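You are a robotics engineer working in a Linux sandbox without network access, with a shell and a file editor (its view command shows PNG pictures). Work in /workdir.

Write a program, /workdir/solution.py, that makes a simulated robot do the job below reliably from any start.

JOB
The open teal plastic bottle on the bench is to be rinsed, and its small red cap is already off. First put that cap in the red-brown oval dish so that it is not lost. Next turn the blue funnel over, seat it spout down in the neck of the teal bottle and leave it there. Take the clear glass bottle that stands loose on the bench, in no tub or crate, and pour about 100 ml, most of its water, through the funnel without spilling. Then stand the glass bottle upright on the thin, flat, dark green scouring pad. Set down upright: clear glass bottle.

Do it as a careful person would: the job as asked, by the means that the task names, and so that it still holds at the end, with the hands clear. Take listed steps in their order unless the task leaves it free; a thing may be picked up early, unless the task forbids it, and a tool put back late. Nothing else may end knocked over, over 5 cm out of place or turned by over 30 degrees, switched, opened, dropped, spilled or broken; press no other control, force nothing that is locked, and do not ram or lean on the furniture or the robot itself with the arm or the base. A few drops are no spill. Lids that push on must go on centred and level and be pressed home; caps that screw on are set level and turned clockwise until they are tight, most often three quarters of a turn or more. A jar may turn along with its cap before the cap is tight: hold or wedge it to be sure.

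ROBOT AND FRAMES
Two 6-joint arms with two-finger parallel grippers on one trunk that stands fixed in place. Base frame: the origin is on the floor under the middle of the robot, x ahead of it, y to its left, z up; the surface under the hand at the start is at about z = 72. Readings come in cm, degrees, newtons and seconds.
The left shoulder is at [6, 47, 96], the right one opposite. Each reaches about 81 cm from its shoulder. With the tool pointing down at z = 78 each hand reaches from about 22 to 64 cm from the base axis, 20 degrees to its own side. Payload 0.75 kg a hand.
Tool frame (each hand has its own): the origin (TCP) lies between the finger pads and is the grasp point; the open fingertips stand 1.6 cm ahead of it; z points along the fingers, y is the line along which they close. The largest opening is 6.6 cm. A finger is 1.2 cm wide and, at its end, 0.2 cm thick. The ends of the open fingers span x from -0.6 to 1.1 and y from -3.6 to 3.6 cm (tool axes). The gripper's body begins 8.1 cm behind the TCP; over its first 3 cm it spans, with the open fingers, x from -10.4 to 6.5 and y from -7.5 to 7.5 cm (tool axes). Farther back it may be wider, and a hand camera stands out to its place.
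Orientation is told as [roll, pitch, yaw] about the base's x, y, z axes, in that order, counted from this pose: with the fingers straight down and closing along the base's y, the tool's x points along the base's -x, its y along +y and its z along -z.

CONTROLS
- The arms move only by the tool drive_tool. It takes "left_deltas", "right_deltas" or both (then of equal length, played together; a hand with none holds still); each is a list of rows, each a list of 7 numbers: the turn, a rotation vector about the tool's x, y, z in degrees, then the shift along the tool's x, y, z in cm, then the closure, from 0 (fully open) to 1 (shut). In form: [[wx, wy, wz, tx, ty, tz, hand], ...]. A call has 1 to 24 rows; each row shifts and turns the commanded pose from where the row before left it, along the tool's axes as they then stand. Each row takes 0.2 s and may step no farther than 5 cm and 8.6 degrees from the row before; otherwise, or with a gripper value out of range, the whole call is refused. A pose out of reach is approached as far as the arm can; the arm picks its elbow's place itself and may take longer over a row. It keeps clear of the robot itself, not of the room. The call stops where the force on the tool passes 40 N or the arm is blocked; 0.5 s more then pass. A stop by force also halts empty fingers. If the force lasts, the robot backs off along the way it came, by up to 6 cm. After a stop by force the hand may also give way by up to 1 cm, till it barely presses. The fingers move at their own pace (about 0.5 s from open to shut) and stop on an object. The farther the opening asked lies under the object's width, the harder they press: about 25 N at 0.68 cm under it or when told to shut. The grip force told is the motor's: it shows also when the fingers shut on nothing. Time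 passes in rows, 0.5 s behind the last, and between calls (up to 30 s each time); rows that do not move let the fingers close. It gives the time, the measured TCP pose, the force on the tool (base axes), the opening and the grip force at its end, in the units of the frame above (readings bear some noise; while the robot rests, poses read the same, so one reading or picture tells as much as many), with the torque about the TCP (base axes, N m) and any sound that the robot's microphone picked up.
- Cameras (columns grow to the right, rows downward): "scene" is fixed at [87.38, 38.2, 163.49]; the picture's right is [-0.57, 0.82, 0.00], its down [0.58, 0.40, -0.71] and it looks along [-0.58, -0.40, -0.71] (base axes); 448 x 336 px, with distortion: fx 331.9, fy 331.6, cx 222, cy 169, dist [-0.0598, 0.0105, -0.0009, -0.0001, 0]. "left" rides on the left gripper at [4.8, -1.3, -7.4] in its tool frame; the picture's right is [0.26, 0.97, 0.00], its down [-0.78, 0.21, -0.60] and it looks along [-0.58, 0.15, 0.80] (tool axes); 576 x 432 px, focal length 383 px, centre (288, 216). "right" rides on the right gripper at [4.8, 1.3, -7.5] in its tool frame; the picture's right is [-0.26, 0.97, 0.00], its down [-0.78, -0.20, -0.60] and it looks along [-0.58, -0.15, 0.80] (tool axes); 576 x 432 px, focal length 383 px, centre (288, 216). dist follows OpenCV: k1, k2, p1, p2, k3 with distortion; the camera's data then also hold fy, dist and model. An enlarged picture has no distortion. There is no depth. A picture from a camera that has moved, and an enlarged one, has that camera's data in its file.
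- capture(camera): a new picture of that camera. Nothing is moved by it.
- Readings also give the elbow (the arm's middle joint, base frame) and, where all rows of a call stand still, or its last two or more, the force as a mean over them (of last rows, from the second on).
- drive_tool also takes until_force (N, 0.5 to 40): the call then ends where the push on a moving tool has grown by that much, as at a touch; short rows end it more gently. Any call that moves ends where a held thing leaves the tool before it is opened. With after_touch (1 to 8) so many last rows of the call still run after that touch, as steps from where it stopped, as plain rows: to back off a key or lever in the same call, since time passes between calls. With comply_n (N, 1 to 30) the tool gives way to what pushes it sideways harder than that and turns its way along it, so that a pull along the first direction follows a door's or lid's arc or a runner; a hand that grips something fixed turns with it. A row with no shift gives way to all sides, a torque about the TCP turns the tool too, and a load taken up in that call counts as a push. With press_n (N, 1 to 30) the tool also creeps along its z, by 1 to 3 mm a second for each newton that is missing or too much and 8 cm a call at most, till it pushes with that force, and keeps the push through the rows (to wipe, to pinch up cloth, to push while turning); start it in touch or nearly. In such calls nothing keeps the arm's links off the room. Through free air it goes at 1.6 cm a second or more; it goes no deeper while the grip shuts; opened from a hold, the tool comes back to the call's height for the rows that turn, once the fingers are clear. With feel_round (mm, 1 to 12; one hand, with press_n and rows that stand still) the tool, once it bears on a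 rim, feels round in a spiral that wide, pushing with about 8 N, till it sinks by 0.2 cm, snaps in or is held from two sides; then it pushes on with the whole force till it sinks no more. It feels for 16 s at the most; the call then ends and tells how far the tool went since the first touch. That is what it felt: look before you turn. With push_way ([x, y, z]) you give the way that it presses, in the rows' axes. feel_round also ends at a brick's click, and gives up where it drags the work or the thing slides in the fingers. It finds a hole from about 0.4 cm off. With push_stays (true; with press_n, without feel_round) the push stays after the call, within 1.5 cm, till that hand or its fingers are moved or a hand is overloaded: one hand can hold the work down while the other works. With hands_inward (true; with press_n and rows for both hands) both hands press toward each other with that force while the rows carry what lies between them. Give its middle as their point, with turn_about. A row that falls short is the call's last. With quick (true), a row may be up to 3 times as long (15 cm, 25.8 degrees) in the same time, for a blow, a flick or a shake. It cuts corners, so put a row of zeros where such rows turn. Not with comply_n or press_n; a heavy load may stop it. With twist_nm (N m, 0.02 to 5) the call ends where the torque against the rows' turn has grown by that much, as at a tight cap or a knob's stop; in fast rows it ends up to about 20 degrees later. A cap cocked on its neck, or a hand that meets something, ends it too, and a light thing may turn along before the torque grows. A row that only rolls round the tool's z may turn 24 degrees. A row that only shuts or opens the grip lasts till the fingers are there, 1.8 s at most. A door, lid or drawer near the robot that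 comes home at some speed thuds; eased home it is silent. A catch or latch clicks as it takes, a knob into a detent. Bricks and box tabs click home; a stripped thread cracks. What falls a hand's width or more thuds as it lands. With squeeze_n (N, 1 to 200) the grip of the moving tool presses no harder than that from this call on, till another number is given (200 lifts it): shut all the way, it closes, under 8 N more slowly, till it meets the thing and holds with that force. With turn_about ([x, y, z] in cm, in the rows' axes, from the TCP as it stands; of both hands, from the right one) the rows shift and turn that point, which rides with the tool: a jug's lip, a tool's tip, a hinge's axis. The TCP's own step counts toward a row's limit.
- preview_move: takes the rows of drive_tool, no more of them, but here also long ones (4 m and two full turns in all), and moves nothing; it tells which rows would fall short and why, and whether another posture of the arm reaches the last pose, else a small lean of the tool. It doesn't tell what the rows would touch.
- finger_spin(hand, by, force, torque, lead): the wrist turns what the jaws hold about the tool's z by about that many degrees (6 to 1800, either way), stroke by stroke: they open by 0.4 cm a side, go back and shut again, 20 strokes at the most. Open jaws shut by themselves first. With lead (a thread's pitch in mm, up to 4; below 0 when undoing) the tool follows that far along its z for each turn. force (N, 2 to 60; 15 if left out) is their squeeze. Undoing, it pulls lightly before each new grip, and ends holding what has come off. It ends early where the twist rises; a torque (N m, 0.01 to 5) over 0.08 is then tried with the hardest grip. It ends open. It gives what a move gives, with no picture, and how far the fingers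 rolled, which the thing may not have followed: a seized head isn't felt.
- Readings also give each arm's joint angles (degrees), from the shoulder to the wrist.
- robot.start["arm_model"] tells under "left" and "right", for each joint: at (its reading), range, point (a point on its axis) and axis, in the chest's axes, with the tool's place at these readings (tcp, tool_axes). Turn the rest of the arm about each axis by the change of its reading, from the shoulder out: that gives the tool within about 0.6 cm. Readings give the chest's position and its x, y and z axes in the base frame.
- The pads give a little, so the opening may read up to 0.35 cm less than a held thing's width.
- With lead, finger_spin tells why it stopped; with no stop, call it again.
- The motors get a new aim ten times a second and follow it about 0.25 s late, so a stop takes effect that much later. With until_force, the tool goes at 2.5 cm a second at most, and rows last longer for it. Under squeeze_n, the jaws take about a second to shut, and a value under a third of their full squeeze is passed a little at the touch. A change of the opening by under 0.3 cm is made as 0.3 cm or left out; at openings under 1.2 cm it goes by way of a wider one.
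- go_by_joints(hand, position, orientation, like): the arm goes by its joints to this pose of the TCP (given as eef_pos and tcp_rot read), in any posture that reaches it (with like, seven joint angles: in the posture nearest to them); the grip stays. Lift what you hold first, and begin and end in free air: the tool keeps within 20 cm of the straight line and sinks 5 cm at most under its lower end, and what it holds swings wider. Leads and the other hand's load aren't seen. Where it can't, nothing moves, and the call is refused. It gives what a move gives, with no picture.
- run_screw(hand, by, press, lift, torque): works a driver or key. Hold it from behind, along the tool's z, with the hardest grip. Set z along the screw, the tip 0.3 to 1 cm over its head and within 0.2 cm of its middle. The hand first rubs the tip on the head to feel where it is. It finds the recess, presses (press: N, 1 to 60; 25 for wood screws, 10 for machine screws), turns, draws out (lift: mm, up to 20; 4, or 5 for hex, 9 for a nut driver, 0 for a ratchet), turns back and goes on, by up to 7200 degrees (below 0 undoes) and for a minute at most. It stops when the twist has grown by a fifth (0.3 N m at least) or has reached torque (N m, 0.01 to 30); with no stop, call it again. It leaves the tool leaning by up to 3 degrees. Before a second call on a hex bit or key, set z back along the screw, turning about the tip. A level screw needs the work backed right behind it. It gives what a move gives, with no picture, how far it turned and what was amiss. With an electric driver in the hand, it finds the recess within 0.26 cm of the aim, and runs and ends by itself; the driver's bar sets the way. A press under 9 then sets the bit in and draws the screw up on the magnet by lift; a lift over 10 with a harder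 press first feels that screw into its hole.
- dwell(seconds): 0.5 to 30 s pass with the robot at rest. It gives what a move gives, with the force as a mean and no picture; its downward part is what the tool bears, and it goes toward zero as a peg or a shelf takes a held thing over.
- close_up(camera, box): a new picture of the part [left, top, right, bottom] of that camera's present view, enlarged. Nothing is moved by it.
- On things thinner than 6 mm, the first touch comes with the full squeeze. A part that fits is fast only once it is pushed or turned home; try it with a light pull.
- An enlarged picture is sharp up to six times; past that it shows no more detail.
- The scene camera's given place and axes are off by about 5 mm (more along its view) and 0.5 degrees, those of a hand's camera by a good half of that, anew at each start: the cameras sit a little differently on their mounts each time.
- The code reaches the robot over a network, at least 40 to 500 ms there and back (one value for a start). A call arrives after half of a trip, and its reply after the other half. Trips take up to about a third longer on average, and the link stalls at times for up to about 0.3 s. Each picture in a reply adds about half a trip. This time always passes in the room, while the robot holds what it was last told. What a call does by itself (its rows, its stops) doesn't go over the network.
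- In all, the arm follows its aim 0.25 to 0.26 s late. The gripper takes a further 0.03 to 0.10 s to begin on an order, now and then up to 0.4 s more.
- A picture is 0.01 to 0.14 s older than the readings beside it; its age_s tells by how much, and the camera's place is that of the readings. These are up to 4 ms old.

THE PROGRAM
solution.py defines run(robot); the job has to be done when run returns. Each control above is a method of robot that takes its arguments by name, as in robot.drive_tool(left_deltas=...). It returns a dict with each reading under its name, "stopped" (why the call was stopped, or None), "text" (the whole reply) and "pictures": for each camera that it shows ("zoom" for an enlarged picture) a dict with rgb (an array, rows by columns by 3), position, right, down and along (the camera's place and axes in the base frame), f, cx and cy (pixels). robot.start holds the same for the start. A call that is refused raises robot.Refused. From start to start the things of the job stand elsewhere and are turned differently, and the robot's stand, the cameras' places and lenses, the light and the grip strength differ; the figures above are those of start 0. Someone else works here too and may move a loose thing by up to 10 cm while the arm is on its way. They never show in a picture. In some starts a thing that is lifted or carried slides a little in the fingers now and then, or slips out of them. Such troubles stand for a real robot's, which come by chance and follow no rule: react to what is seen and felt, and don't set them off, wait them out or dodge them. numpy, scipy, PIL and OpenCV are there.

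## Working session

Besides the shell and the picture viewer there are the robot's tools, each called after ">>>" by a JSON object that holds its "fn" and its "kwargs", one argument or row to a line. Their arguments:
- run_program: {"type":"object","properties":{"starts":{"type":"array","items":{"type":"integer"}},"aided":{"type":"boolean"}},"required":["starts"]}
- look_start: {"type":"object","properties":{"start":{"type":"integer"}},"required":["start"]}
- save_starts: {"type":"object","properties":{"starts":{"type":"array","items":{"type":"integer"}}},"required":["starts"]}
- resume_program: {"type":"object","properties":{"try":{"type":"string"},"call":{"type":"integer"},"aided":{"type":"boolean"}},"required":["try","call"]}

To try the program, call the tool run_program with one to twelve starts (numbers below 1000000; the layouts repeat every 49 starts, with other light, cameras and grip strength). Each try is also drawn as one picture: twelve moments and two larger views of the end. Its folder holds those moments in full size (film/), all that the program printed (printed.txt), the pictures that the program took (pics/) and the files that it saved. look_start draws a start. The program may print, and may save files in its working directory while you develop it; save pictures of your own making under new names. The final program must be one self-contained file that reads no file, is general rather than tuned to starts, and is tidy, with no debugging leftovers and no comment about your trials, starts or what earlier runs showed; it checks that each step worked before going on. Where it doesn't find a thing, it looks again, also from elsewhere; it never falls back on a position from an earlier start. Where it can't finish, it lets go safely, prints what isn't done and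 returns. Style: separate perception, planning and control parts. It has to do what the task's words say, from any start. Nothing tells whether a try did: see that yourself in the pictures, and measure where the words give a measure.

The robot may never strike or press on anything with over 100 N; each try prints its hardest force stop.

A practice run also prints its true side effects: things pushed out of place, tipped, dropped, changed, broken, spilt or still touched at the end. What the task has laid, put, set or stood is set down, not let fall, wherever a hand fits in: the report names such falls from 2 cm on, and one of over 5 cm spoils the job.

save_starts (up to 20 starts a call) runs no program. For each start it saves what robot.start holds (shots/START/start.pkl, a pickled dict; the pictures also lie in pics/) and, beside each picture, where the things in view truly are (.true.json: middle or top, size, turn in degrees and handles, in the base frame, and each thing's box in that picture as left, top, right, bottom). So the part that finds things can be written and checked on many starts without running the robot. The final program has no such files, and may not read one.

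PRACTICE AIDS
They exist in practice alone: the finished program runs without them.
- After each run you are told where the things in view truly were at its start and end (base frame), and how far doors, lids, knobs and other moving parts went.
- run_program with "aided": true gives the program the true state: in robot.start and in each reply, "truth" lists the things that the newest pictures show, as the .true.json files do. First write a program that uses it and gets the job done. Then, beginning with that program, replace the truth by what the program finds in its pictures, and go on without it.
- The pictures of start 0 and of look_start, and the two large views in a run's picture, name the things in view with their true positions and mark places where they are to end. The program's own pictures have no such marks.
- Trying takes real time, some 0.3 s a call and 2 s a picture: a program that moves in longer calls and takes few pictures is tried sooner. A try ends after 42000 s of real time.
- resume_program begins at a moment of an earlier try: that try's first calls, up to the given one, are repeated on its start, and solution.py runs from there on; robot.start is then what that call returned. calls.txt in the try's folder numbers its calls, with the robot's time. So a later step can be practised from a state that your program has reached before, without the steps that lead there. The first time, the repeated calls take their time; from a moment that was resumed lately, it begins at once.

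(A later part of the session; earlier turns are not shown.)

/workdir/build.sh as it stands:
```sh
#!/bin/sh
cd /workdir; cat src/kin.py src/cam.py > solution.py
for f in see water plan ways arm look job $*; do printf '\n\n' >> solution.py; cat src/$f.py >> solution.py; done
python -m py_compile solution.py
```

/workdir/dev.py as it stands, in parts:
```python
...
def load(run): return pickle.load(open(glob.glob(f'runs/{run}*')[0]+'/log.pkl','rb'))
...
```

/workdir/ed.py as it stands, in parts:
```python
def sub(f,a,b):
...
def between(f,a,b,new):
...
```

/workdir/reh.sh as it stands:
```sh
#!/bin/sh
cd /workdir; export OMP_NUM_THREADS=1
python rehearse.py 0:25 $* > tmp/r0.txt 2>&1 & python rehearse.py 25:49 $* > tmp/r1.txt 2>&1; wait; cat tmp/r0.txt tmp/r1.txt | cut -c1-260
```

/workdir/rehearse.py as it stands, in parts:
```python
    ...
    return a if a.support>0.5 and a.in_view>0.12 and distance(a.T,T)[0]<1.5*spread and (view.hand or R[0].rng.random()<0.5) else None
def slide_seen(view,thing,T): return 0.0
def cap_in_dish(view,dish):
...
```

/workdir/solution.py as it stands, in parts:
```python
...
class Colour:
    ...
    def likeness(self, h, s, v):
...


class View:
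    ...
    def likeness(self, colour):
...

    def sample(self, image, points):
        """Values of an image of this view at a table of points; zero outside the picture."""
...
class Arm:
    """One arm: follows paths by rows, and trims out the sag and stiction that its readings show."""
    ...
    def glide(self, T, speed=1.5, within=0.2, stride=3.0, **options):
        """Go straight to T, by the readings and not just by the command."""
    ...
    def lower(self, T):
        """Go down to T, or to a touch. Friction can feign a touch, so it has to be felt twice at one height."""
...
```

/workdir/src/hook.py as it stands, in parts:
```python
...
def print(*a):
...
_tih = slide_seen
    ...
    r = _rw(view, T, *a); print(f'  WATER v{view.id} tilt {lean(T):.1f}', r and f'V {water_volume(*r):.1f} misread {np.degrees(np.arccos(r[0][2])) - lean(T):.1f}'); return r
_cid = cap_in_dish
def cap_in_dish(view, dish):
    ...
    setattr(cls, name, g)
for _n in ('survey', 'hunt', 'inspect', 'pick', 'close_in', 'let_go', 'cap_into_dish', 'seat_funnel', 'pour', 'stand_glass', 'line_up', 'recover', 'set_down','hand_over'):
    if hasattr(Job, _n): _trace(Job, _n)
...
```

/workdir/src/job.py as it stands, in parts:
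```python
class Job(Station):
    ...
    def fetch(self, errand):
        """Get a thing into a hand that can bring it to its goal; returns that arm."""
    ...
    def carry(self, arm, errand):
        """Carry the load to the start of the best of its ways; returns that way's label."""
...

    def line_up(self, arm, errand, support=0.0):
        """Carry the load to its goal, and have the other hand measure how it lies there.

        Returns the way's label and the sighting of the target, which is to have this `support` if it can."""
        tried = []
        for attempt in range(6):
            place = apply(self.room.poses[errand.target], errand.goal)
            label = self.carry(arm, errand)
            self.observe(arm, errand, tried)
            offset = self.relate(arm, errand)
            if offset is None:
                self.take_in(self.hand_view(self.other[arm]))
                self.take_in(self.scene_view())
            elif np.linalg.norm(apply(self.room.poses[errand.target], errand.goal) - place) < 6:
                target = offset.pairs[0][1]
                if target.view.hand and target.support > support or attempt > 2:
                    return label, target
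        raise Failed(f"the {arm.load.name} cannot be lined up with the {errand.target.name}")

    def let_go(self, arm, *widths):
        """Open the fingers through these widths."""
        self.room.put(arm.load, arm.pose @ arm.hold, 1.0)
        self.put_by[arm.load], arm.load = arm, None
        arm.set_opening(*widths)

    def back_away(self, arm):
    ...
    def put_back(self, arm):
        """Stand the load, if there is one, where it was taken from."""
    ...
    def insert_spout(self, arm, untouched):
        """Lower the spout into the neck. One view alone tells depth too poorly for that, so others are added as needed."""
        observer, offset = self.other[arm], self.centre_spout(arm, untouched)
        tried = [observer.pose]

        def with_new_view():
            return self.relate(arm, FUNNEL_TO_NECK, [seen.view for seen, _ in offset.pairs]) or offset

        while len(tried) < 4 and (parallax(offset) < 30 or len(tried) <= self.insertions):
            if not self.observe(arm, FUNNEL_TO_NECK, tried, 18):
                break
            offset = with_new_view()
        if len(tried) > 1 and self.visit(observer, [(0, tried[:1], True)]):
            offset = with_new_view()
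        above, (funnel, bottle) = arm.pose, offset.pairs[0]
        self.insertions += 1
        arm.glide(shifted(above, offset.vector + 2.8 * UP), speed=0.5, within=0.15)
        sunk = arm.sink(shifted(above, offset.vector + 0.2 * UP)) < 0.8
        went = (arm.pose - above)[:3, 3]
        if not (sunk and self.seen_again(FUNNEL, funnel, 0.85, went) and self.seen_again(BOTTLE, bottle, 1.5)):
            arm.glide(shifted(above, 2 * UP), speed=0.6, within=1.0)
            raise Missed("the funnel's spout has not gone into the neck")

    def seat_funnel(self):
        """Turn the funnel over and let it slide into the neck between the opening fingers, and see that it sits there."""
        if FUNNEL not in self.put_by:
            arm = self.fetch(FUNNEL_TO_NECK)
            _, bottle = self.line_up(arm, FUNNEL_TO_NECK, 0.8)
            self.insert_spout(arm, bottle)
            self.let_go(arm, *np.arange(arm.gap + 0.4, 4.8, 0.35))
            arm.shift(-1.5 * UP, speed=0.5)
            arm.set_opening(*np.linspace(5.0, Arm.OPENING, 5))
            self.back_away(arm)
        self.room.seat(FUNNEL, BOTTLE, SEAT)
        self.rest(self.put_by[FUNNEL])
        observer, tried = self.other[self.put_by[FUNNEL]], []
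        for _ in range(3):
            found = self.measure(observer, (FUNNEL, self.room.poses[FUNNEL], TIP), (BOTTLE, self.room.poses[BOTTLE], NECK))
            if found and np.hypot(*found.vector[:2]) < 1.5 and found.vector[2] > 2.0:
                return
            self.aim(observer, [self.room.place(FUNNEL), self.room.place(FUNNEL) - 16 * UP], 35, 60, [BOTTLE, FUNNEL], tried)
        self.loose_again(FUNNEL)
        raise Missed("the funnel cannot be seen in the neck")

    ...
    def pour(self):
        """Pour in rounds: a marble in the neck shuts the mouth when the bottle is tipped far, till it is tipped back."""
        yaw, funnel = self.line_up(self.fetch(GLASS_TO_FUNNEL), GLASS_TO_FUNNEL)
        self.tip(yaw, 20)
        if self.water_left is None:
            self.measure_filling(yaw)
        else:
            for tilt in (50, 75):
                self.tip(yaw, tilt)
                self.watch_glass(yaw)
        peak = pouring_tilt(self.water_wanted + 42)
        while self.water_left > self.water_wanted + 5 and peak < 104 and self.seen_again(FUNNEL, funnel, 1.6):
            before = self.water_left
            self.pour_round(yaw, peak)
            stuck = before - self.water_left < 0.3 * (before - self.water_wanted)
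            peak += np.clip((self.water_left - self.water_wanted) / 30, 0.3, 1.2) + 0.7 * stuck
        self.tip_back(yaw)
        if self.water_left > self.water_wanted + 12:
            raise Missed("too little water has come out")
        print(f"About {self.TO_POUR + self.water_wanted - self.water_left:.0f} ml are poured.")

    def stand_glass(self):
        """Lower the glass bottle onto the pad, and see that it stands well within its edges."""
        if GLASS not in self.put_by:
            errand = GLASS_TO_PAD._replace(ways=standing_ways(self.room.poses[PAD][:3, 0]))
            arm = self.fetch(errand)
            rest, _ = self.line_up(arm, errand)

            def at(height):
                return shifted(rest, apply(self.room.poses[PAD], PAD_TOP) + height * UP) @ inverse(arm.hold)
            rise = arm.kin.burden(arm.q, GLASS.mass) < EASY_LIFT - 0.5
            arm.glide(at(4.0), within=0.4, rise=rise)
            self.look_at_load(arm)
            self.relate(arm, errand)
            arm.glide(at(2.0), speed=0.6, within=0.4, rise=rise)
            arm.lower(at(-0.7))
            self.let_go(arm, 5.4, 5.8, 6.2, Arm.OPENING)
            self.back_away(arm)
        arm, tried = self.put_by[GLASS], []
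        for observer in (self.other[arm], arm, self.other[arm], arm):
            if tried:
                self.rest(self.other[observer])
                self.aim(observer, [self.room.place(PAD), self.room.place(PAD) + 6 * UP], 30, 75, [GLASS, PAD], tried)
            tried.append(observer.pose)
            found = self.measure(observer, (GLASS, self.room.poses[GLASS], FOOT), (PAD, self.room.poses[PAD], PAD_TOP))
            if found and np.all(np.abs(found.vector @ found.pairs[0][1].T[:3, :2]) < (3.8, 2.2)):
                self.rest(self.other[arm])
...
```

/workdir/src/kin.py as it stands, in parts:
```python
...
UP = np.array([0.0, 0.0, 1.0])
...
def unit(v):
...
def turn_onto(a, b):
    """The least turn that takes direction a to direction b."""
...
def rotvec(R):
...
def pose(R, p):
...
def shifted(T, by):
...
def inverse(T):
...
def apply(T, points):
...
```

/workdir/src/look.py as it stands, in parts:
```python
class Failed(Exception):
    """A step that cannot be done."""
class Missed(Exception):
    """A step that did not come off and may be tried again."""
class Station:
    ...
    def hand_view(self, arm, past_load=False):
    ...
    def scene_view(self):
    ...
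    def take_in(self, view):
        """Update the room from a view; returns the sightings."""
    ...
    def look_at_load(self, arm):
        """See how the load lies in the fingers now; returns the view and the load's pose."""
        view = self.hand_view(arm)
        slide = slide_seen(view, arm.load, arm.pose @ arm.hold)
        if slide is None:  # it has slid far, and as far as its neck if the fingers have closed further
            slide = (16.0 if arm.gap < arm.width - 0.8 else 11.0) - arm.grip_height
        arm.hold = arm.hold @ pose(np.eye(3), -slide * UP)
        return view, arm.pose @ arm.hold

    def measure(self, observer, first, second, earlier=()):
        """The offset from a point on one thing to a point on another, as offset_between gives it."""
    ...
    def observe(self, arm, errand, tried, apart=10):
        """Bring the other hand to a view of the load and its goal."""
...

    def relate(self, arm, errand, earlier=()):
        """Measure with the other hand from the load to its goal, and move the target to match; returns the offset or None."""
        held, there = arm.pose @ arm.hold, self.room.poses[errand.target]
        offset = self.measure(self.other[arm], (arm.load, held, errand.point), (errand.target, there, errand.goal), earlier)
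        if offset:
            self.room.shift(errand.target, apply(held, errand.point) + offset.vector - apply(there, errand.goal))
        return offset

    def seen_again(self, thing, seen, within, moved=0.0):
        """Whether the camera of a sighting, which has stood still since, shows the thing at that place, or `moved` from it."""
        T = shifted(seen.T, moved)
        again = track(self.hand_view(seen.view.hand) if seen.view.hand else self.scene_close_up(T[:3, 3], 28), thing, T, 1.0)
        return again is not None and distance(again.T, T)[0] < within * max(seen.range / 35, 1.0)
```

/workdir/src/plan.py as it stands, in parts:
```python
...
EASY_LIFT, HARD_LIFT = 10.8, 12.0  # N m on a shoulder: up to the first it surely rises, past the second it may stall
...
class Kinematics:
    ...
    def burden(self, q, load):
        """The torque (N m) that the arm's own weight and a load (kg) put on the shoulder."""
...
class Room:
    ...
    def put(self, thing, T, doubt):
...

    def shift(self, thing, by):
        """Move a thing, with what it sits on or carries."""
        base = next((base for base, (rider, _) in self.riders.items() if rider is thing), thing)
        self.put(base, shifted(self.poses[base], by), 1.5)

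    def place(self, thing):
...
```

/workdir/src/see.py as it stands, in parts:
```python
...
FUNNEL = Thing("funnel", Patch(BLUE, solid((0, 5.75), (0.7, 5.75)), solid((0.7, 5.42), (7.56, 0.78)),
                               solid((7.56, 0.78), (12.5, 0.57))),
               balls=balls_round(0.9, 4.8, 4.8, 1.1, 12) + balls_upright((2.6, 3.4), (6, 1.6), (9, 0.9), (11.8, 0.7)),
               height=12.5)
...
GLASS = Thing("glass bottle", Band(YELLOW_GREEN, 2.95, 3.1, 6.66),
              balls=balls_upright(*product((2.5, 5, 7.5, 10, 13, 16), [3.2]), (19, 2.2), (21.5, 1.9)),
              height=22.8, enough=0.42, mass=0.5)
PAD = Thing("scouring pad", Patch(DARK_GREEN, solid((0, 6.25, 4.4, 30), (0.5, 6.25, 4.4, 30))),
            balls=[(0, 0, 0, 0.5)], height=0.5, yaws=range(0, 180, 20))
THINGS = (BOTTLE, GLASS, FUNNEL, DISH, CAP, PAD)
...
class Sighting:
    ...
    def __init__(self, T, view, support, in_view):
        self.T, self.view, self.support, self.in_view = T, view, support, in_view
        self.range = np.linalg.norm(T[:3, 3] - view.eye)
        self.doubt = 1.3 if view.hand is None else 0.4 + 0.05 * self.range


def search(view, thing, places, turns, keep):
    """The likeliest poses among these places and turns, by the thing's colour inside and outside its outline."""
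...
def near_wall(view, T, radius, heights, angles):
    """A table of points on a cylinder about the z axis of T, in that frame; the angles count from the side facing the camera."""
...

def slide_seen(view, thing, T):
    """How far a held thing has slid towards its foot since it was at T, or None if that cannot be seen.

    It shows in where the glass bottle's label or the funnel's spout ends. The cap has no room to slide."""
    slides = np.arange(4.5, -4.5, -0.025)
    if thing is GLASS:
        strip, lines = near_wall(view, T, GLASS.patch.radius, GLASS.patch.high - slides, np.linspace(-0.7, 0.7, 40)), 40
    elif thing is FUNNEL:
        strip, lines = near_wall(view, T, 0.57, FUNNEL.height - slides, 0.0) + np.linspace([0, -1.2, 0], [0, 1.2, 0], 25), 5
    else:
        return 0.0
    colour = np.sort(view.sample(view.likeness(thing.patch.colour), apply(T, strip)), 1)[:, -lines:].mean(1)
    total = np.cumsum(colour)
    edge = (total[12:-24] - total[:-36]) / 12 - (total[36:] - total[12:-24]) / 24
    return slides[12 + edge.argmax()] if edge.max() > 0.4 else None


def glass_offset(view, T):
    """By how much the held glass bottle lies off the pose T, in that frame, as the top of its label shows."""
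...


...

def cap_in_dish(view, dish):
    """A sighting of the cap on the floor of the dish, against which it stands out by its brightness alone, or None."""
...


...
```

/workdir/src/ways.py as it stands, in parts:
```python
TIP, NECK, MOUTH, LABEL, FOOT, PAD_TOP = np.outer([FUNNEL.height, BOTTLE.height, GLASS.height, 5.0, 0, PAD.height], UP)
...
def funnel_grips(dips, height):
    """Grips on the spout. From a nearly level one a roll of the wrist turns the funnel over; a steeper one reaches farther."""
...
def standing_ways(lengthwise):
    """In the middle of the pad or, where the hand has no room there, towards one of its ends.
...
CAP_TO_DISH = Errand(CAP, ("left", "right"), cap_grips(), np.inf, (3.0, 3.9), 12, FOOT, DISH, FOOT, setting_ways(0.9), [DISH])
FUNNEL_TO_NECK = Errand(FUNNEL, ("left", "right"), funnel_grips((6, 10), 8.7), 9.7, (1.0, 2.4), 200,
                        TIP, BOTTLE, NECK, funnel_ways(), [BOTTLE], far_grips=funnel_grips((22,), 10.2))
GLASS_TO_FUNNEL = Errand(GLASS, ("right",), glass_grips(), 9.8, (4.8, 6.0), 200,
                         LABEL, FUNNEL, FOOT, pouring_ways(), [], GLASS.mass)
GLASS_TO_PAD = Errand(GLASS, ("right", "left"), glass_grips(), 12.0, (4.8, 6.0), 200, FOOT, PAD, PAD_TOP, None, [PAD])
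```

```bash
cd /workdir && cat > t_lean.py <<'E'
import glob,re,sys,numpy as np
for r in sorted(sum((glob.glob(f'runs/{a}*') for a in sys.argv[1:]),[])):
    out=[];step=''
    for l in open(r+'/trace.txt'):
        m=re.match(r'\[\d+s c\d+\] (\w+)',l)
        if m:
            if m[1] in('pour','stand_glass'): step=m[1]; out.append('\n      '+step[:2]+':' if 0 else step[:2].upper()+':')
            if m[1]=='let_go' and step: step='' if step=='stand_glass' else step
        m=re.search(r'(left|right|scene) track glass bottle: \[.*\] ax \[(.*)\] sup ([\d.]+)',l)
        if m and step and m[1]!='right':
            a=np.array(m[2].split(),float)*57.3
            out.append(f'{m[1][0]}({a[0]:.0f},{a[1]:.0f}){m[3][1:] if m[3][0]=="0" else "1"}')
    print(r[5:].replace('start',''),*out[:12])
E
python t_lean.py 043 044 045
```

```text
043_276
043_277 PO: l(-7,3).78 s(1,7).71 ST: l(-3,-0).78 l(-2,-1).71
043_278 PO: l(-3,1).84 s(1,-0).83 l(-5,-1).89 s(-1,-1).86 ST: l(-9,-4).90 s(-4,-3).66 l(-11,-3).82 s(-4,-5).68
043_279 PO: l(2,0).90 s(5,3).77 ST: l(-3,-3).91 s(-0,-5).76 l(-4,-3).84 s(-1,-5).80
043_280 PO: l(-1,3).87 s(-0,1).75 ST: l(-5,6).89 s(-1,3).67 l(-7,5).72 s(-1,3).66
043_281 PO: l(-3,4).66 s(6,10).54 ST: l(-2,-1).93 s(-3,2).62 l(-5,-1).84 s(-1,5).59
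043_282 PO: l(5,2).69 s(3,6).78 ST: l(5,3).86 s(2,2).78 l(5,2).82 s(1,-1).78
043_283 PO: l(-5,1).82 s(3,1).66 ST: l(-9,1).91 s(1,-0).50 l(-10,2).67 s(6,-7).51
043_284 PO: l(-1,3).87 s(-3,2).94 ST: l(3,3).94 s(1,2).74 l(2,3).89 s(1,2).70
043_286 PO: l(3,1).94 s(1,-0).81 PO: l(2,0).92 s(-2,-3).77 ST: l(1,0).88 s(-1,-1).66 l(-1,2).76 s(1,-1).63
043_287 PO: l(2,5).61 s(1,7).65 ST: l(0,-1).89 s(2,1).72 l(-3,-0).89 s(-1,1).71
043_288 PO: PO: l(-1,6).69 s(-2,7).67 s(-3,5).90 l(-2,2).92 s(-3,5).92 PO: l(4,0).95 s(2,4).94 l(2,2).92 s(0,3).88
044_276 PO: l(9,3).87 ST: s(-2,2).51 l(1,-2).48 s(-3,-5).62 l(-1,-6).80 s(-5,-6).72
044_285 PO: l(5,-1).82 s(3,10).61 ST: l(-4,-3).86 s(-2,-3).59 l(-10,1).79 s(-2,-6).56
044_286 PO: l(2,3).86 s(1,-0).74 ST: l(2,4).78 s(3,2).62 l(-3,5).70 s(1,2).55
044_288 PO: PO: l(2,-1).96 s(2,-1).92 ST: l(2,-0).92 s(-1,-2).93 l(2,-2).94 s(-1,-2).93
044_289 PO: l(3,9).62 s(-0,-1).71 ST: l(1,-1).74 s(-6,6).71 l(-1,-1).74 s(-6,3).59
044_291 PO: l(-2,0).84 s(12,1).61 ST: l(-3,-4).92 s(1,-5).69 l(-5,-5).94 s(0,-5).61
044_292 PO: l(5,-1).83 s(8,2).69 ST: l(-1,-4).89 s(3,-2).62 l(1,-7).90 s(-0,-3).59
044_293 PO: l(-2,3).74 s(1,10).76 ST: l(-3,1).94 s(1,5).70 l(-5,0).82 s(-0,4).69
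045_294 PO: PO: PO: l(-1,11).69 s(2,5).64 ST: l(-1,1).82 s(-2,1).61 l(-5,-2).87 s(-7,5).63
045_295 PO: l(6,3).84 s(1,4).63 ST: l(3,3).96 s(-3,3).60 l(1,4).79 s(-5,8).54
045_296 PO: l(-4,-2).88 s(7,1).71 ST: l(-6,-4).95 s(2,-5).74 l(-6,-5).80 s(3,-4).64
045_297 PO: l(3,-4).86 s(2,-3).84 ST: l(-1,-4).81 s(0,-3).73 l(-1,-5).76 s(2,-2).73 l(-6,-5).57 s(-2,-4).65
045_298 PO: l(5,10).73 s(5,9).68 ST: l(-0,2).90 s(1,2).69 l(-5,3).78 s(-1,2).64
045_299 PO: l(2,6).82 ST: l(-3,3).94 s(-7,6).54 l(-6,2).89 s(-8,5).64
045_300 PO: l(-1,-3).81 s(0,-2).81 ST: l(0,-4).91 s(1,-3).75 l(-2,-6).96 s(1,-4).75
045_301 PO: l(8,-3).88 s(4,-3).79 ST: l(9,-5).80 s(-1,3).62 l(11,-3).78 s(1,4).62 l(10,-7).81 s(3,13).70 ST: l(6,-12).94
045_302 PO: l(-1,9).70 s(-2,7).78 ST: l(-3,-6).88 s(-3,-4).82 l(-3,-7).94 s(-4,-5).81
045_303 PO: l(-1,-2).79 s(1,-1).71 ST: l(-7,-7).86 s(-6,-9).71 l(-6,-7).88 s(-6,-7).79
045_304 PO: l(-1,-2).98 ST: l(-1,-6).79 s(6,5).51 l(-5,-4).52 s(3,7).49
045_305 PO: l(2,3).75 s(5,4).64 ST: l(2,-2).86 s(1,-2).71 l(-1,-2).84 s(-1,-2).63
```

```bash
cd /workdir && cat ed.py && diff -rq src old/v8 | grep -v "Only in" ; grep -n "^def \|^class " src/kin.py
```

```text
def sub(f,a,b):
    s=open('/workdir/src/'+f).read(); assert s.count(a)==1,(f,a,s.count(a)); open('/workdir/src/'+f,'w').write(s.replace(a,b))
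def between(f,a,b,new):
    s=open('/workdir/src/'+f).read(); i=s.index(a); j=s.index(b,i+1) if b else len(s); open('/workdir/src/'+f,'w').write(s[:i]+new+s[j:])
30:def unit(v):
35:def turn(axis, degrees):
43:def turn_onto(a, b):
48:def rotvec(R):
52:def from_rotvec(w):
56:def pose(R, p):
62:def shifted(T, by):
66:def inverse(T):
70:def apply(T, points):
74:def lean(T):
78:def wrap(degrees):
82:def pose_from_reading(position, angles):
86:def about_y(degrees):
92:def about_z(degrees):
98:def tool_axes(azimuth, dip):
103:def distance(A, B):
108:def straight(A, B, stride):
```

```bash
cd /workdir && cat > tmp/e9.py <<'E'
from ed import *
sub('see.py','''height=0.5, yaws=range(0, 180, 20))''','''height=0.5, yaws=range(0, 180, 20), enough=0.68)''')
sub('see.py','''        self.doubt = 1.3 if view.hand is None else 0.4 + 0.05 * self.range
''','''        self.doubt = (1.3 if view.hand is None else 0.4 + 0.05 * self.range) / np.clip(support * in_view / 0.6, 0.5, 1.0)
''')
between('see.py','def slide_seen','def glass_offset','''def slide_seen(view, thing, T, gap):
    """How far a held thing has slid towards its foot since it was at T, or None if that cannot be seen.

    It shows in where the glass bottle's label or the funnel's spout ends. The cap has no room to slide."""
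    slides = np.arange(4.5, -4.5, -0.025)
    if thing is GLASS:
        strip, lines = near_wall(view, T, GLASS.patch.radius, GLASS.patch.high - slides, np.linspace(-0.7, 0.7, 40)), 40
    elif thing is FUNNEL:
        strip, lines = near_wall(view, T, 0.57, FUNNEL.height - slides, 0.0) + np.linspace([0, -1.2, 0], [0, 1.2, 0], 25), 5
        slides -= 2.2 * (gap - 1.62)  # the gap tells how deep the spout lies between the fingers, which shifts its picture
    else:
        return 0.0
    colour = np.sort(view.sample(view.likeness(thing.patch.colour), apply(T, strip)), 1)[:, -lines:].mean(1)
    total = np.cumsum(colour)
    edge = (total[12:-24] - total[:-36]) / 12 - (total[36:] - total[12:-24]) / 24
    return slides[12 + edge.argmax()] if edge.max() > 0.4 else None


''')
sub('see.py','''def cap_in_dish(''','''def righting(offset):
    """The turn that sets the first thing of an offset upright, if two clear views agree on how it leans."""
    axes = [seen.T[:3, 2] for seen, _ in offset.pairs if seen.support > 0.7]
    agreed = len(axes) == 2 and np.linalg.norm(axes[0] - axes[1]) < 0.11
    return turn_onto(unit(np.mean(axes, 0)), UP) if agreed else np.eye(3)


def cap_in_dish(''')
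sub('plan.py','''    def shift(self, thing, by):
        """Move a thing, with what it sits on or carries."""
        base = next((base for base, (rider, _) in self.riders.items() if rider is thing), thing)
        self.put(base, shifted(self.poses[base], by), 1.5)
''','''    def shift(self, thing, by, doubt):
        """Move a thing, with what it sits on or carries."""
        base = next((base for base, (rider, _) in self.riders.items() if rider is thing), thing)
        self.put(base, shifted(self.poses[base], by), doubt)
''')
sub('look.py','slide_seen(view, arm.load, arm.pose @ arm.hold)','slide_seen(view, arm.load, arm.pose @ arm.hold, arm.gap)')
between('look.py','    def relate(','    def seen_again','''    def relate(self, arm, errand, earlier=(), support=0.0):
        """Measure with the other hand from the load to its goal, and move the target to match; returns the offset or None.

        With a `support`, that hand itself has to see so much of the target."""
        held, there = arm.pose @ arm.hold, self.room.poses[errand.target]
        offset = self.measure(self.other[arm], (arm.load, held, errand.point), (errand.target, there, errand.goal), earlier)
        if not offset or support and not any(seen.view.hand and seen.support > support for _, seen in offset.pairs):
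            return None
        self.room.shift(errand.target, apply(held, errand.point) + offset.vector - apply(there, errand.goal), 1.5)
        return offset

    def find_anew(self, thing, observer):
        """Search for a thing round its believed place, in any turn, with a hand's present view and the scene camera."""
        self.room.shift(thing, 0.0, 6.0)
        self.take_in(self.hand_view(observer))
        self.take_in(self.scene_view())

''')
between('job.py','    def line_up(','    def let_go','''    def line_up(self, arm, errand, support):
        """Carry the load to its goal, and have the other hand measure how it lies there; returns the way's label and the offset.

        The target is to be seen with this `support` if it can."""
        tried = []
        for attempt in range(6):
            place = apply(self.room.poses[errand.target], errand.goal)
            label = self.carry(arm, errand)
            self.observe(arm, errand, tried)
            offset = self.relate(arm, errand, support=support if attempt < 3 else 0.0)
            if offset is None:
                self.find_anew(errand.target, self.other[arm])
            elif np.linalg.norm(apply(self.room.poses[errand.target], errand.goal) - place) < 6:
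                return label, offset
        raise Failed(f"the {arm.load.name} cannot be lined up with the {errand.target.name}")

''')
sub('job.py','''            arm.glide(shifted(above, 2 * UP), speed=0.6, within=1.0)
''','''            arm.glide(shifted(above, 2 * UP), speed=0.6, within=1.0)
            if self.insertions % 2 == 0:
                self.put_back(arm)
''')
sub('job.py','''            _, bottle = self.line_up(arm, FUNNEL_TO_NECK, 0.8)
            self.insert_spout(arm, bottle)
''','''            _, offset = self.line_up(arm, FUNNEL_TO_NECK, 0.8)
            self.insert_spout(arm, offset.pairs[0][1])
''')
sub('job.py','''        yaw, funnel = self.line_up(self.fetch(GLASS_TO_FUNNEL), GLASS_TO_FUNNEL)
''','''        yaw, offset = self.line_up(self.fetch(GLASS_TO_FUNNEL), GLASS_TO_FUNNEL, 0.45)
        _, funnel = offset.pairs[0]
''')
between('job.py','    def stand_glass(','''        arm, tried = self.put_by[GLASS], []''','''    def lower_onto_pad(self, arm, errand):
        """Bring the glass bottle upright over the pad, measure once more from close above it, and go down to a touch."""
        rest, offset = self.line_up(arm, errand, 0.7)
        rest, tried = pose(righting(offset), FOOT) @ rest, [self.other[arm].pose]

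        def at(height):
            return shifted(rest, apply(self.room.poses[PAD], PAD_TOP) + height * UP) @ inverse(arm.hold)

        rise = arm.kin.burden(arm.q, GLASS.mass) < EASY_LIFT - 0.5
        arm.glide(at(4.0), within=0.4, rise=rise)
        self.look_at_load(arm)
        while not self.relate(arm, errand, support=0.6):
            if len(tried) > 2 or not self.observe(arm, errand, tried):
                raise Missed("the pad cannot be made out under the glass bottle")
        arm.glide(at(2.0), speed=0.6, within=0.4, rise=rise)
        arm.lower(at(-0.7))

    def stand_glass(self):
        """Stand the glass bottle on the pad, and see that it is well within its edges."""
        if GLASS not in self.put_by:
            errand = GLASS_TO_PAD._replace(ways=standing_ways(self.room.poses[PAD][:3, 0]))
            arm = self.fetch(errand)
            self.lower_onto_pad(arm, errand)
            self.let_go(arm, 5.4, 5.8, 6.2, Arm.OPENING)
            self.back_away(arm)
''')
sub('ways.py','funnel_grips((6, 10), 8.7), 9.7,','funnel_grips((6, 10), 8.7), 9.5,')
sub('hook.py','''def slide_seen(view, thing, T):
    s = _tih(view, thing, T);''','''def slide_seen(view, thing, T, gap):
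    s = _tih(view, thing, T, gap);''')
sub('hook.py','''_cid = cap_in_dish''','''_rt = righting
def righting(offset):
    R = _rt(offset); print('  RIGHTING', np.round(rotvec(R), 1)); return R
_cid = cap_in_dish''')
sub('hook.py',"'set_down','hand_over')","'set_down','hand_over','find_anew')")
E
PYTHONPATH=. python tmp/e9.py && sed -i 's/def slide_seen(view,thing,T): return 0.0/def slide_seen(view,thing,T,gap): return 0.0/' rehearse.py && grep -n "room.shift\|\.shift(" src/{look,job,plan}.py | grep -v "arm.shift" ; sed -n 56,76p src/kin.py; ./build.sh && awk 'length>130' solution.py
```

```text
src/look.py:159:        self.room.shift(errand.target, apply(held, errand.point) + offset.vector - apply(there, errand.goal), 1.5)
src/look.py:164:        self.room.shift(thing, 0.0, 6.0)
def pose(R, p):
    T = np.eye(4)
    T[:3, :3], T[:3, 3] = R, p
    return T


def shifted(T, by):
    return pose(T[:3, :3], T[:3, 3] + by)


def inverse(T):
    return pose(T[:3, :3].T, -T[:3, :3].T @ T[:3, 3])


def apply(T, points):
    return np.asarray(points, float) @ T[:3, :3].T + T[:3, 3]


def lean(T):
    return np.degrees(np.arccos(np.clip(T[2, 2], -1, 1)))
```

```bash
cd /workdir && time ./reh.sh q
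```

```text
11 ok  361s llr  LIFT 12.4 r:tip (13)
16 ok  352s llr  LIFT 11.3 r:tip (14)
bad 0
29 ok  374s llr  things -0.3 r:back_away (14)
32 ok  361s llr  things 1.0 r:stand_glass (13)
45 ok  380s llr  LIFT 11.6 r:tip (16)
bad 0
real	6m2.928s
user	11m38.487s
sys	0m5.920s
```

```bash
cd /workdir && ./build.sh hook && mkdir -p old/v9 && cp src/*.py old/v9/ && time ./reh.sh q move seed=7
```

```text
 2 ok  395s mllr   Trying again: the dish is not where it was. ('moved', 'oval dish', 18, [1.6, 4.3]) (18)
 9 ok  408s mllr   Trying again: the dish is not where it was. ('moved', 'oval dish', 12, [6.3, 4.3]) (16)
10 ok  419s lmrr  things -0.2 r:stand_glass; LIFT 12.6 r:line_up/glass ('moved', 'scouring pad', 53, [-9.2, -1.4]) (14)
11 ok  365s lmlr  LIFT 12.4 r:tip ('moved', 'glass bottle', 52, [7.7, -4.7]) (12)
12 ok  389s llmr  LIFT 11.3 r:line_up/glass ('moved', 'scouring pad', 127, [1.0, -6.3]) (12)
13 ok  378s mllr  LIFT 11.2 r:line_up/glass ('moved', 'red cap', 9, [-4.4, 0.0]) (16)
20 ok  368s mllr   Trying again: the dish is not where it was. ('moved', 'oval dish', 8, [4.7, -0.2]) (12)
23 ok  441s llrmr  LIFT 12.5 r:pick/glass Trying again: the glass bottle cannot be seen standing on the pad. ('moved', 'glass bottle', 179, [-5.0, 8.2]) (19)
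bad 0
29 ok  377s mllr  things -0.5 r:back_away ('moved', 'funnel', 26, [-8.1, 0.8]) (14)
34 ok  363s mllr   Trying again: the dish is not where it was. ('moved', 'oval dish', 10, [-7.6, 5.1]) (14)
36 ok  356s mllr   Trying again: the dish is not where it was. ('moved', 'oval dish', 12, [-6.8, -1.2]) (14)
41 ok  385s mllr   Trying again: the dish is not where it was. ('moved', 'oval dish', 22, [4.4, 0.3]) (11)
bad 0
real	6m12.169s
user	11m46.534s
sys	0m5.550s
```

>>> {"fn": "run_program", "kwargs": {
  "starts": [301,294,306,307,308,309,310,311,312,313,314,315]
}}

```text
start 301: the program ran to its end; ended at 402 s after 233 calls; force stops 0; side effects: none; picture: runs/046_start301/film.png
truly, at the start (base frame, cm): 
truly, at the end (base frame, cm): 
About 99 ml are poured.
The job is done.

start 294: the program ran to its end; ended at 424 s after 235 calls; force stops 0; side effects: none; picture: runs/046_start294/film.png
truly, at the start (base frame, cm): 
truly, at the end (base frame, cm): 
truly, parts that move: marble slides from 0 (shut) to 53 (open) mm: -0 at the start, -0 to -0 on the way, -0 at the end
About 99 ml are poured.
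The job is done.

start 306: the program ran to its end; ended at 556 s after 314 calls; force stops 0; side effects: none; picture: runs/046_start306/film.png
truly, at the start (base frame, cm): 
truly, at the end (base frame, cm): 
The left arm stopped: a pose is out of reach.
Trying again: the funnel has slid in the fingers.
About 99 ml are poured.
The job is done.

start 307: the program ran to its end; ended at 506 s after 265 calls; force stops 0; side effects: none; picture: runs/046_start307/film.png
truly, at the start (base frame, cm): 
truly, at the end (base frame, cm): 
Trying again: the dish is not where it was.
About 100 ml are poured.
The job is done.

start 308: the program ran to its end; ended at 499 s after 247 calls; force stops 0; side effects: none; picture: runs/046_start308/film.png
truly, at the start (base frame, cm): 
truly, at the end (base frame, cm): 
About 97 ml are poured.
The job is done.

start 309: the program ran to its end; ended at 424 s after 224 calls; force stops 0; side effects: none; picture: runs/046_start309/film.png
truly, at the start (base frame, cm): 
truly, at the end (base frame, cm): 
About 100 ml are poured.
The job is done.

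start 310: the program ran to its end; ended at 515 s after 334 calls; force stops 0; side effects: none; picture: runs/046_start310/film.png
truly, at the start (base frame, cm): lid middle [37.0, 5.0, 73.4], turned -90.0 degrees; soap dish middle [32.0, 19.5, 73.5], turned 15.0 degrees; funnel middle [55.2, 22.7, 78.2], turned -68.0 degrees; thick bleach bottle middle [51.7, 3.0, 85.1], turned -157.0 degrees; dirty bottle middle [50.5, -32.2, 83.4], turned 0.0 degrees; scouring pad middle [66.1, -13.6, 72.3], its own corners [[62.5, -6.5, 72.3], [60.7, -18.8, 72.3], [69.4, -20.7, 72.5], [71.1, -8.3, 72.3]], 100% lying open
truly, at the end (base frame, cm): lid middle [33.0, 20.2, 73.8], turned -75.0 degrees; soap dish middle [32.0, 19.5, 73.5], turned 15.0 degrees; funnel middle [52.7, 2.9, 98.9], turned -7.0 degrees; thick bleach bottle middle [51.7, 3.0, 85.1], turned -157.0 degrees; dirty bottle middle [65.7, -13.1, 83.8], turned 65.0 degrees; scouring pad middle [66.1, -13.6, 72.3], its own corners [[62.5, -6.5, 72.3], [60.7, -18.8, 72.3], [69.4, -20.7, 72.5], [71.1, -8.3, 72.3]], 100% lying open; seat pad middle [55.8, 66.6, 107.3], its own corners [[49.6, 88.1, 107.3], [37.9, 55.2, 107.5], [61.2, 45.9, 107.3], [73.0, 78.8, 107.4]], 100% lying open; seat crate middle [56.0, 66.9, 89.5], turned -110.0 degrees
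Trying again: the funnel's spout is not over the neck.
Trying again: the teal bottle has been touched.
Trying again: the funnel's spout has not gone into the neck.
About 95 ml are poured.
The job is done.

start 311: the program ran to its end; ended at 442 s after 242 calls; force stops 1, the hardest at 49 N; side effects: none; picture: runs/046_start311/film.png
truly, at the start (base frame, cm): 
truly, at the end (base frame, cm): 
About 96 ml are poured.
The right arm stopped: stopped in row 9 (right hand): the force on the tool passed its lim
The job is done.

start 312: the program ran to its end; ended at 466 s after 235 calls; force stops 0; side effects: none; picture: runs/046_start312/film.png
truly, at the start (base frame, cm): lid middle [27.0, 10.0, 73.4], turned -90.0 degrees; soap dish middle [28.3, 23.6, 73.5], turned 76.0 degrees; funnel middle [46.9, 21.4, 78.2], turned 112.0 degrees; thick bleach bottle middle [41.5, -8.7, 85.1], turned -96.0 degrees; dirty bottle middle [34.4, -30.6, 83.4], turned -93.0 degrees; scouring pad middle [56.1, -8.7, 72.3], its own corners [[52.5, -1.5, 72.3], [50.7, -13.9, 72.3], [59.4, -15.7, 72.5], [61.1, -3.3, 72.3]], 100% lying open
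truly, at the end (base frame, cm): 
truly, parts that move: marble slides from 0 (shut) to 53 (open) mm: -0 at the start, -0 to -0 on the way, -0 at the end
About 98 ml are poured.
The job is done.

start 313: the program ran to its end; ended at 431 s after 247 calls; force stops 0; side effects: none; picture: runs/046_start313/film.png
truly, at the start (base frame, cm): lid middle [32.0, 5.0, 73.4], turned -90.0 degrees; soap dish middle [30.7, 19.3, 73.5], turned 167.0 degrees; funnel middle [50.8, 10.4, 78.2], turned 159.0 degrees; thick bleach bottle middle [32.9, -11.7, 85.1], turned 142.0 degrees; dirty bottle middle [44.1, -15.5, 83.4], turned 140.0 degrees; scouring pad middle [61.1, -13.6, 72.3], its own corners [[57.5, -6.5, 72.3], [55.7, -18.8, 72.3], [64.4, -20.7, 72.5], [66.1, -8.3, 72.3]], 100% lying open
truly, at the end (base frame, cm): 
About 98 ml are poured.
The job is done.

start 314: the program ran to its end; ended at 371 s after 234 calls; force stops 0; side effects: none; picture: runs/046_start314/film.png
truly, at the start (base frame, cm): 
truly, at the end (base frame, cm): 
About 99 ml are poured.
The job is done.

start 315: the program ran to its end; ended at 486 s after 263 calls; force stops 0; side effects: none; picture: runs/046_start315/film.png
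truly, at the start (base frame, cm): 
truly, at the end (base frame, cm): 
About 104 ml are poured.
The job is done.
```

```bash
cd /workdir; cat t_truth.py; python t_truth.py 046; grep -h "RIGHTING" runs/046*/trace.txt | tr '\n' ' '; awk '/stand_glass/{f=1} f' runs/046_start311/trace.txt | cut -c1-230 | head -50
```

```text
# measured end level (ml) from the dev end pictures -> tmp/end.pkl
from dev import *
import re
out={}; ims=[];labs=[]
for run in sorted(sum([glob.glob(f'runs/{a}*') for a in sys.argv[1:]],[])):
    try: VV=views(run[5:])
    except Exception: continue
    E=[v for v in VV if v.get('tag')=='end']
    if not E: continue
    V=E[0]; v=mkview(V); s=track(v,GLASS,V['glass'],3.0)
    if s is None: continue
    T=s.T; zs=np.arange(3.6,-0.2,-0.02)
    wall=near_wall(v,T,2.5,zs,np.arange(-0.9,0.9,0.01)); rgb=v.sample(v.smooth,apply(T,wall))
    lab=v.sample(v.likeness(YELLOW_GREEN),apply(T,wall)).mean(1); top=np.where(lab>0.3)[0]; top=top.max() if len(top) else 0
    p=np.log(np.median(rgb[...,2],1)+4); d=np.array([p[i+1:i+6].mean()-p[i-5:i].mean() if top+8<i<125 else 0 for i in range(len(p))]); i=d.argmax()
    ml=(zs[i]-0.7)*19.6; lim=(zs[top+8]-0.7)*19.6; ok=d[i]>0.16 and i>top+9
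    out[run[5:]]=(ml,True) if ok else (lim,False)
    im=np.clip(rgb*150/rgb[40:].mean(),0,255).astype(np.uint8)[...,::-1].copy()
    if ok: cv2.line(im,(160,i),(180,i),(0,0,255),1)
    ims.append(im); labs.append(f"{run[5:8]} {run[14:]} {'' if ok else '>'}{out[run[5:]][0]:.0f}")
pickle.dump(out,open('tmp/end.pkl','wb')); sheet(ims,'tmp/a.png',8,1.0,labs)
  RIGHTING [0. 0. 0.]   RIGHTING [0. 0. 0.]   RIGHTING [-3.2  2.8  0. ]   RIGHTING [0. 0. 0.]   RIGHTING [0. 0. 0.]   RIGHTING [0. 0. 0.]   RIGHTING [0. 0. 0.]   RIGHTING [0. 0. 0.]   RIGHTING [0. 0. 0.]   RIGHTING [0. 0. 0.]   RIGHTING [0. 0. 0.]   RIGHTING [0. 0. 0.] [365s c203] stand_glass
  plan left 0.7 [  0. -11.  78.   0. 112.   0.] [46.  46.  44.5 37.3  9.8] 0.0s
  v57 c205 in hand glass bottle: height 7.82 slide -0.08 gap 5.28
  plan right 6.0 [  4.  40.  89. -98. -67.  55.] [17.2 46.   8.8 29.  10.9] 0.2s
[369s c205] line_up right glass bottle 
  plan right 6.0 [  4.  40.  89. -98. -67.  55.] [17.2 46.   8.8 29.  10.9] 0.2s
  v58 c207 in hand glass bottle: height 7.75 slide 0.12 gap 5.28
  plan left 2.1 [ 52.  39.  72.  11.  29. -16.] [ 4.  15.5 15.6 21.5 22.1] 0.1s
  v59 c210 left track glass bottle: [ 55.   -24.4   79.35] ax [ 0.07 -0.01  1.  ] sup 0.94 vis 1.00 
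  v59 c210 left track scouring pad: [ 56.89 -18.71  70.33] ax [0.   0.06 1.  ] sup 0.90 vis 0.88 
  v60 c211 scene track glass bottle: NONE
  v60 c211 scene track scouring pad: [ 58.1  -19.49  75.08] ax [-0.11 -0.12  0.99] sup 0.96 vis 1.00 
  OFFSET glass bottle -> scouring pad [ 1.89  5.72 -8.52] expected [ 1.36  5.68 -8.53]
  RIGHTING [0. 0. 0.]
  v61 c215 in hand glass bottle: height 7.87 slide -0.03 gap 5.28
  v62 c216 left track glass bottle: [ 56.94 -18.53  75.  ] ax [ 0.02 -0.01  1.  ] sup 0.86 vis 1.00 
  v62 c216 left track scouring pad: [ 57.02 -18.84  70.23] ax [-0.02  0.07  1.  ] sup 0.79 vis 0.89 
  v63 c217 scene track glass bottle: NONE
  v63 c217 scene track scouring pad: [ 58.05 -19.49  74.96] ax [-0.06 -0.12  0.99] sup 0.62 vis 1.00 
  OFFSET glass bottle -> scouring pad [ 0.07 -0.27 -4.27] expected [-0.14  0.04 -3.95]
STOP 219 stopped in row 9 (right hand): the force on the tool changed by as much as  ('right', [58.59, -19.07, 81.1], [14.2, 2.4, -3.4], [10.8, 55.5, 0.0, 78.0, -89.3, -61.7, 49.7])
STOP 220 stopped in row 4 (right hand): the force on the tool changed by as much as  ('right', [58.57, -19.09, 81.16], [3.4, 0.6, 0.0], [10.8, 55.4, 0.0, 77.6, -90.3, -61.7, 50.0])
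[395s c220] let_go right    
  v64 c226 left track glass bottle: [ 57.24 -18.8   71.78] ax [ 0.06 -0.01  1.  ] sup 0.90 vis 1.00 
  v64 c226 left track scouring pad: [ 57.19 -19.05  70.05] ax [-0.02  0.08  1.  ] sup 0.69 vis 0.91 
  v65 c227 scene track glass bottle: [ 57.92 -20.66  71.87] ax [ 0.   -0.02  1.  ] sup 0.61 vis 1.00 
  v65 c227 scene track scouring pad: [ 58.08 -19.51  75.06] ax [-0.08 -0.14  0.99] sup 0.68 vis 1.00 
  OFFSET glass bottle -> scouring pad [-1.05  0.8  -0.15] expected [-0.55 -0.29 -1.11]
  plan left 1.1 [  0. -11.  78.   0. 112.   0.] [46.  46.  44.5 37.3  9.8] 0.0s
  plan right 4.5 [  0. -11.  78.   0. 112.   0.] [26.7 46.  44.5 37.3 19.8] 0.1s
STOP 230 stopped in row 9 (right hand): the force on the tool passed its limit at 49 ('right', [63.61, -30.79, 89.61], [-13.8, -4.4, 3.6], [1.0, 39.2, 0.0, 88.5, -88.0, -49.5, 44.1])
  OFFPATH right [  1.  52.  86. -95. -69.  44.] -> [[1.0, 44.0, 88.0, -97.0, -69.0, 51.0], [0.0, -11.0, 78.0, 0.0, 112.0, 0.0], [0.0, -11.0, 78.0, 0.0, 112.0, 0.0]] got [  1.  39.  88. -88. -50.  44.] off [0.  0.1] time: 414.1 | l
The right arm stopped: stopped in row 9 (right hand): the force on the tool passed its limit at 49 N (the readings are from after the stop); the commanded pose is now the measured one.
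[414s c230] recover 
[421s c234] stand_glass
  v66 c235 left track glass bottle: NONE
  v66 c235 left track scouring pad: NONE
  v67 c236 scene track glass bottle: [ 57.63 -20.82  70.77] ax [-0.   -0.02  1.  ] sup 0.58 vis 1.00 
  v67 c236 scene track scouring pad: [ 57.97 -19.54  74.77] ax [-0.07 -0.13  0.99] sup 0.69 vis 1.00 
  OFFSET glass bottle -> scouring pad [0.3  1.22 4.49] expected [-0.55 -0.29 -1.11]
  plan right 2.4 [  0. -11.  78.   0. 112.   0.] [26.7 46.  44.5 37.3 19.8] 0.0s
The job is done.
  plan right 6.7 [ 30.  -7. 154.   2. -12.  -1.] [ 9.4 46.  13.6  9.4 26.4] 0.2s
  OFFPATH right [ -0. -10.  79.   1. 112.   1.] -> [[-0.0, -10.0, 79.0, 1.0, 112.0, 1.0], [30.0, -7.0, 154.0, 2.0, -12.0, -1.0], [30.0, -7.0, 154.0, 2.0, -12.0, -1.0]] got [ 28.  -8. 145. -13.   2.  15.] off [0.5 2.6] time: 434.8 
  plan right 5.8 [ 30.  -7. 154.   2. -12.  -1.] [ 9.4 46.  13.6  9.4 26.4] 0.3s
  plan right 1.7 [  0. -11.  78.   0. 112.   0.] [26.7 46.  44.5 37.3 19.8] 0.0s
```

```bash
cd /workdir && awk '/seat_funnel/{f=1} /\] pour/{exit} f' runs/046_start306/trace.txt | cut -c1-170 | grep -v "spot\|scene track" | head -70
```

```text
[101s c61] seat_funnel
  plan left 0.8 [  0. -11.  78.   0. 112.   0.] [46.  46.  44.5 37.3  8.5] 0.0s
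  plan left 19.4 [ 33.  44. 125.  -7. -73.   1.] [ 4.5 46.   4.3 11.1  8.1] 0.9s
  plan right None 0.0s
[107s c62] pick left funnel
[107s c62] inspect left funnel
  plan left 0.7 [37. 16. 89.  3. 60. -9.] [16.6 46.  22.3 26.4 13.7] 0.1s
  plan left 18.8 [ 33.  44. 125.  -7. -73.   1.] [ 4.7 46.   4.3 11.3  7.9] 0.9s
[118s c65] close_in left funnel   
  v21 c67 left track funnel: [56.51 10.11 71.68] ax [0.01 0.02 1.  ] sup 0.80 vis 0.36 
  v22 c70 left track funnel: [56.75 10.04 71.88] ax [0.01 0.02 1.  ] sup 0.90 vis 0.44 
  v23 c73 left track funnel: [56.73  9.98 72.03] ax [0.01 0.02 1.  ] sup 0.86 vis 0.48 
  v24 c75 left track funnel: [56.62 10.   72.11] ax [0.01 0.02 1.  ] sup 0.86 vis 0.49 
  v25 c84 in hand funnel: height 8.53 slide 0.07 gap 1.36
  plan left 16.7 [  61.   59.   33.  -41.  -11. -138.] [ 9.8 15.4 23.5 19.4 20.8] 0.1s
[137s c84] line_up left funnel 
  plan left 16.7 [  61.   59.   33.  -41.  -11. -138.] [ 9.8 15.4 23.5 19.4 20.8] 0.1s
  v26 c88 in hand funnel: height 8.60 slide -0.44 gap 1.33
  plan right 0.6 [ 26. -27.  99.   8.  84. -18.] [20.3  9.  43.  33.6 31.2] 0.1s
  v27 c90 right track funnel: [ 41.55 -23.38 114.87] ax [ 0.   0.1 -1. ] sup 0.81 vis 1.00 
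  v27 c90 right track teal bottle: [ 42.41 -21.4   71.87] ax [ 0.02 -0.03  1.  ] sup 0.97 vis 0.47 
  OFFSET funnel -> teal bottle [ 1.3  -0.16 -6.03] expected [-0.11 -0.14 -5.41]
The left arm stopped: a pose is out of reach.
[153s c91] recover 
[153s c91] seat_funnel
  plan right 0.6 [  0. -22.  88.   0. 113.   0.] [27.7 18.7 44.5 35.1 26.6] 0.0s
  v29 c93 in hand funnel: height 8.17 slide 0.11 gap 1.33
  plan left None 0.0s
[156s c93] hand_over funnel left 
  plan left 10.5 [ 52.  45.  91.   6. -40.  -4.] [ 8.8 46.   8.2 15.7 16.3] 0.1s
  plan left None 0.1s
  plan right 7.5 [ 64.  42. 116.  49. -65. -17.] [ 3.4 46.   5.7  2.3 38.5] 1.0s
  plan right 8.0 [ 64.  41. 121.  37. -65. -11.] [ 3.3 46.   5.7  1.7 40.4] 0.7s
  plan right None 0.1s
  plan left 10.3 [ 56.  42.  98.  11. -44.  -7.] [ 8.4 46.   8.2 12.9 18. ] 0.1s
  plan left None 0.1s
  plan right 20.5 [ 63.  39. 127.  35. -69.  -8.] [ 0.2 46.   5.7  0.9 40.8] 0.4s
  plan right 18.2 [ 62.  39. 130.  23. -70.  -4.] [ 0.6 46.   5.7  1.  42.6] 0.2s
  plan right None 0.1s
  plan left 10.5 [ 40.  46.  89. -31. -43.  21.] [10.5 46.   8.2 21.1 11.4] 0.1s
  plan left None 0.1s
  plan right 7.4 [  62.   47.  103. -130.   59.  157.] [ 5.7 46.   5.7  6.  35.3] 1.0s
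  plan right 6.3 [ 61.  45. 108.  37. -58. -16.] [ 5.6 46.   5.7  5.3 37.2] 0.8s
  plan right 6.2 [ 63.  42. 118.  37. -63. -12.] [ 4.4 46.   5.7  2.6 39.6] 0.7s
  plan right 6.7 [ 64.  43. 113.  50. -64. -18.] [ 4.6 46.   5.7  3.2 37.7] 1.0s
[156s c93] set_down left 
  v30 c94 in hand funnel: height 8.28 slide -0.09 gap 1.33
  plan left 10.5 [ 40.  46.  89. -31. -43.  21.] [10.4 46.   8.2 21.  11.3] 0.1s
  v31 c98 in hand funnel: height 8.19 slide -0.04 gap 1.33
STOP 99 stopped in row 6 (left hand): the force on the tool changed by as much as w ('left', [51.89, 0.19, 86.81], [-2.0, 2.1, 1.0], [39.5, 48.1, 0.0, 89.1, -30.5, -42.8,
  OFFPATH left [ 40.  48.  89. -31. -42.  21.] -> [[40.0, 49.0, 88.0, -30.0, -44.0, 20.0], [40.0, 50.0, 87.0, -29.0, -45.0, 20.0], [40.0, 52.0, 87.0, -29.0, -46.0, 19.0],
STOP 100 stopped in row 3 (left hand): the force on the tool changed by as much as w ('left', [51.96, 0.12, 86.98], [-2.0, 1.8, 2.1], [39.5, 48.1, 0.0, 89.0, -30.5, -43.0
  OFFPATH left [ 40.  48.  89. -30. -43.  20.] -> [[40.0, 49.0, 88.0, -29.0, -45.0, 20.0], [40.0, 50.0, 88.0, -29.0, -46.0, 19.0], [40.0, 52.0, 87.0, -28.0, -47.0, 19.0],
[180s c100] let_go left    
  plan left 2.2 [  0. -11.  78.   0. 112.   0.] [46.  46.  44.5 37.3  8.5] 0.0s
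  plan left None 0.1s
  plan right 6.1 [  66.   46.  106. -126.   61.  157.] [ 7.7 46.   5.7  3.1 38.5] 1.0s
[195s c107] pick right funnel
[195s c107] inspect right funnel
  plan right 0.8 [49. 23. 78. -1. 64.  4.] [ 7.1 46.  22.7 23.5 35.5] 0.1s
  plan right 7.7 [ 64.  42. 117.  48. -65. -16.] [ 2.8 46.   5.7  2.5 38.2] 0.7s
[207s c110] close_in right funnel   
  v33 c112 right track funnel: [50.23 -5.18 71.67] ax [ 0.02 -0.04  1.  ] sup 0.94 vis 0.35 
  v34 c115 right track funnel: [50.53 -4.97 71.8 ] ax [ 0.03 -0.05  1.  ] sup 1.00 vis 0.41 
  v35 c118 right track funnel: [50.46 -4.84 71.82] ax [ 0.05 -0.05  1.  ] sup 1.00 vis 0.43 
  v36 c120 right track funnel: [50.41 -4.82 71.79] ax [ 0.06 -0.05  1.  ] sup 1.00 vis 0.45 
  v37 c130 in hand funnel: height 8.66 slide -0.08 gap 1.7
  plan right 2.2 [  7.  19. 111. 101.  93.  50.] [10.5 46.  22.3 27.7 15.3] 0.1s
[227s c130] line_up right funnel 
  plan right 2.2 [  7.  19. 111. 101.  93.  50.] [10.5 46.  22.3 27.7 15.3] 0.1s
```

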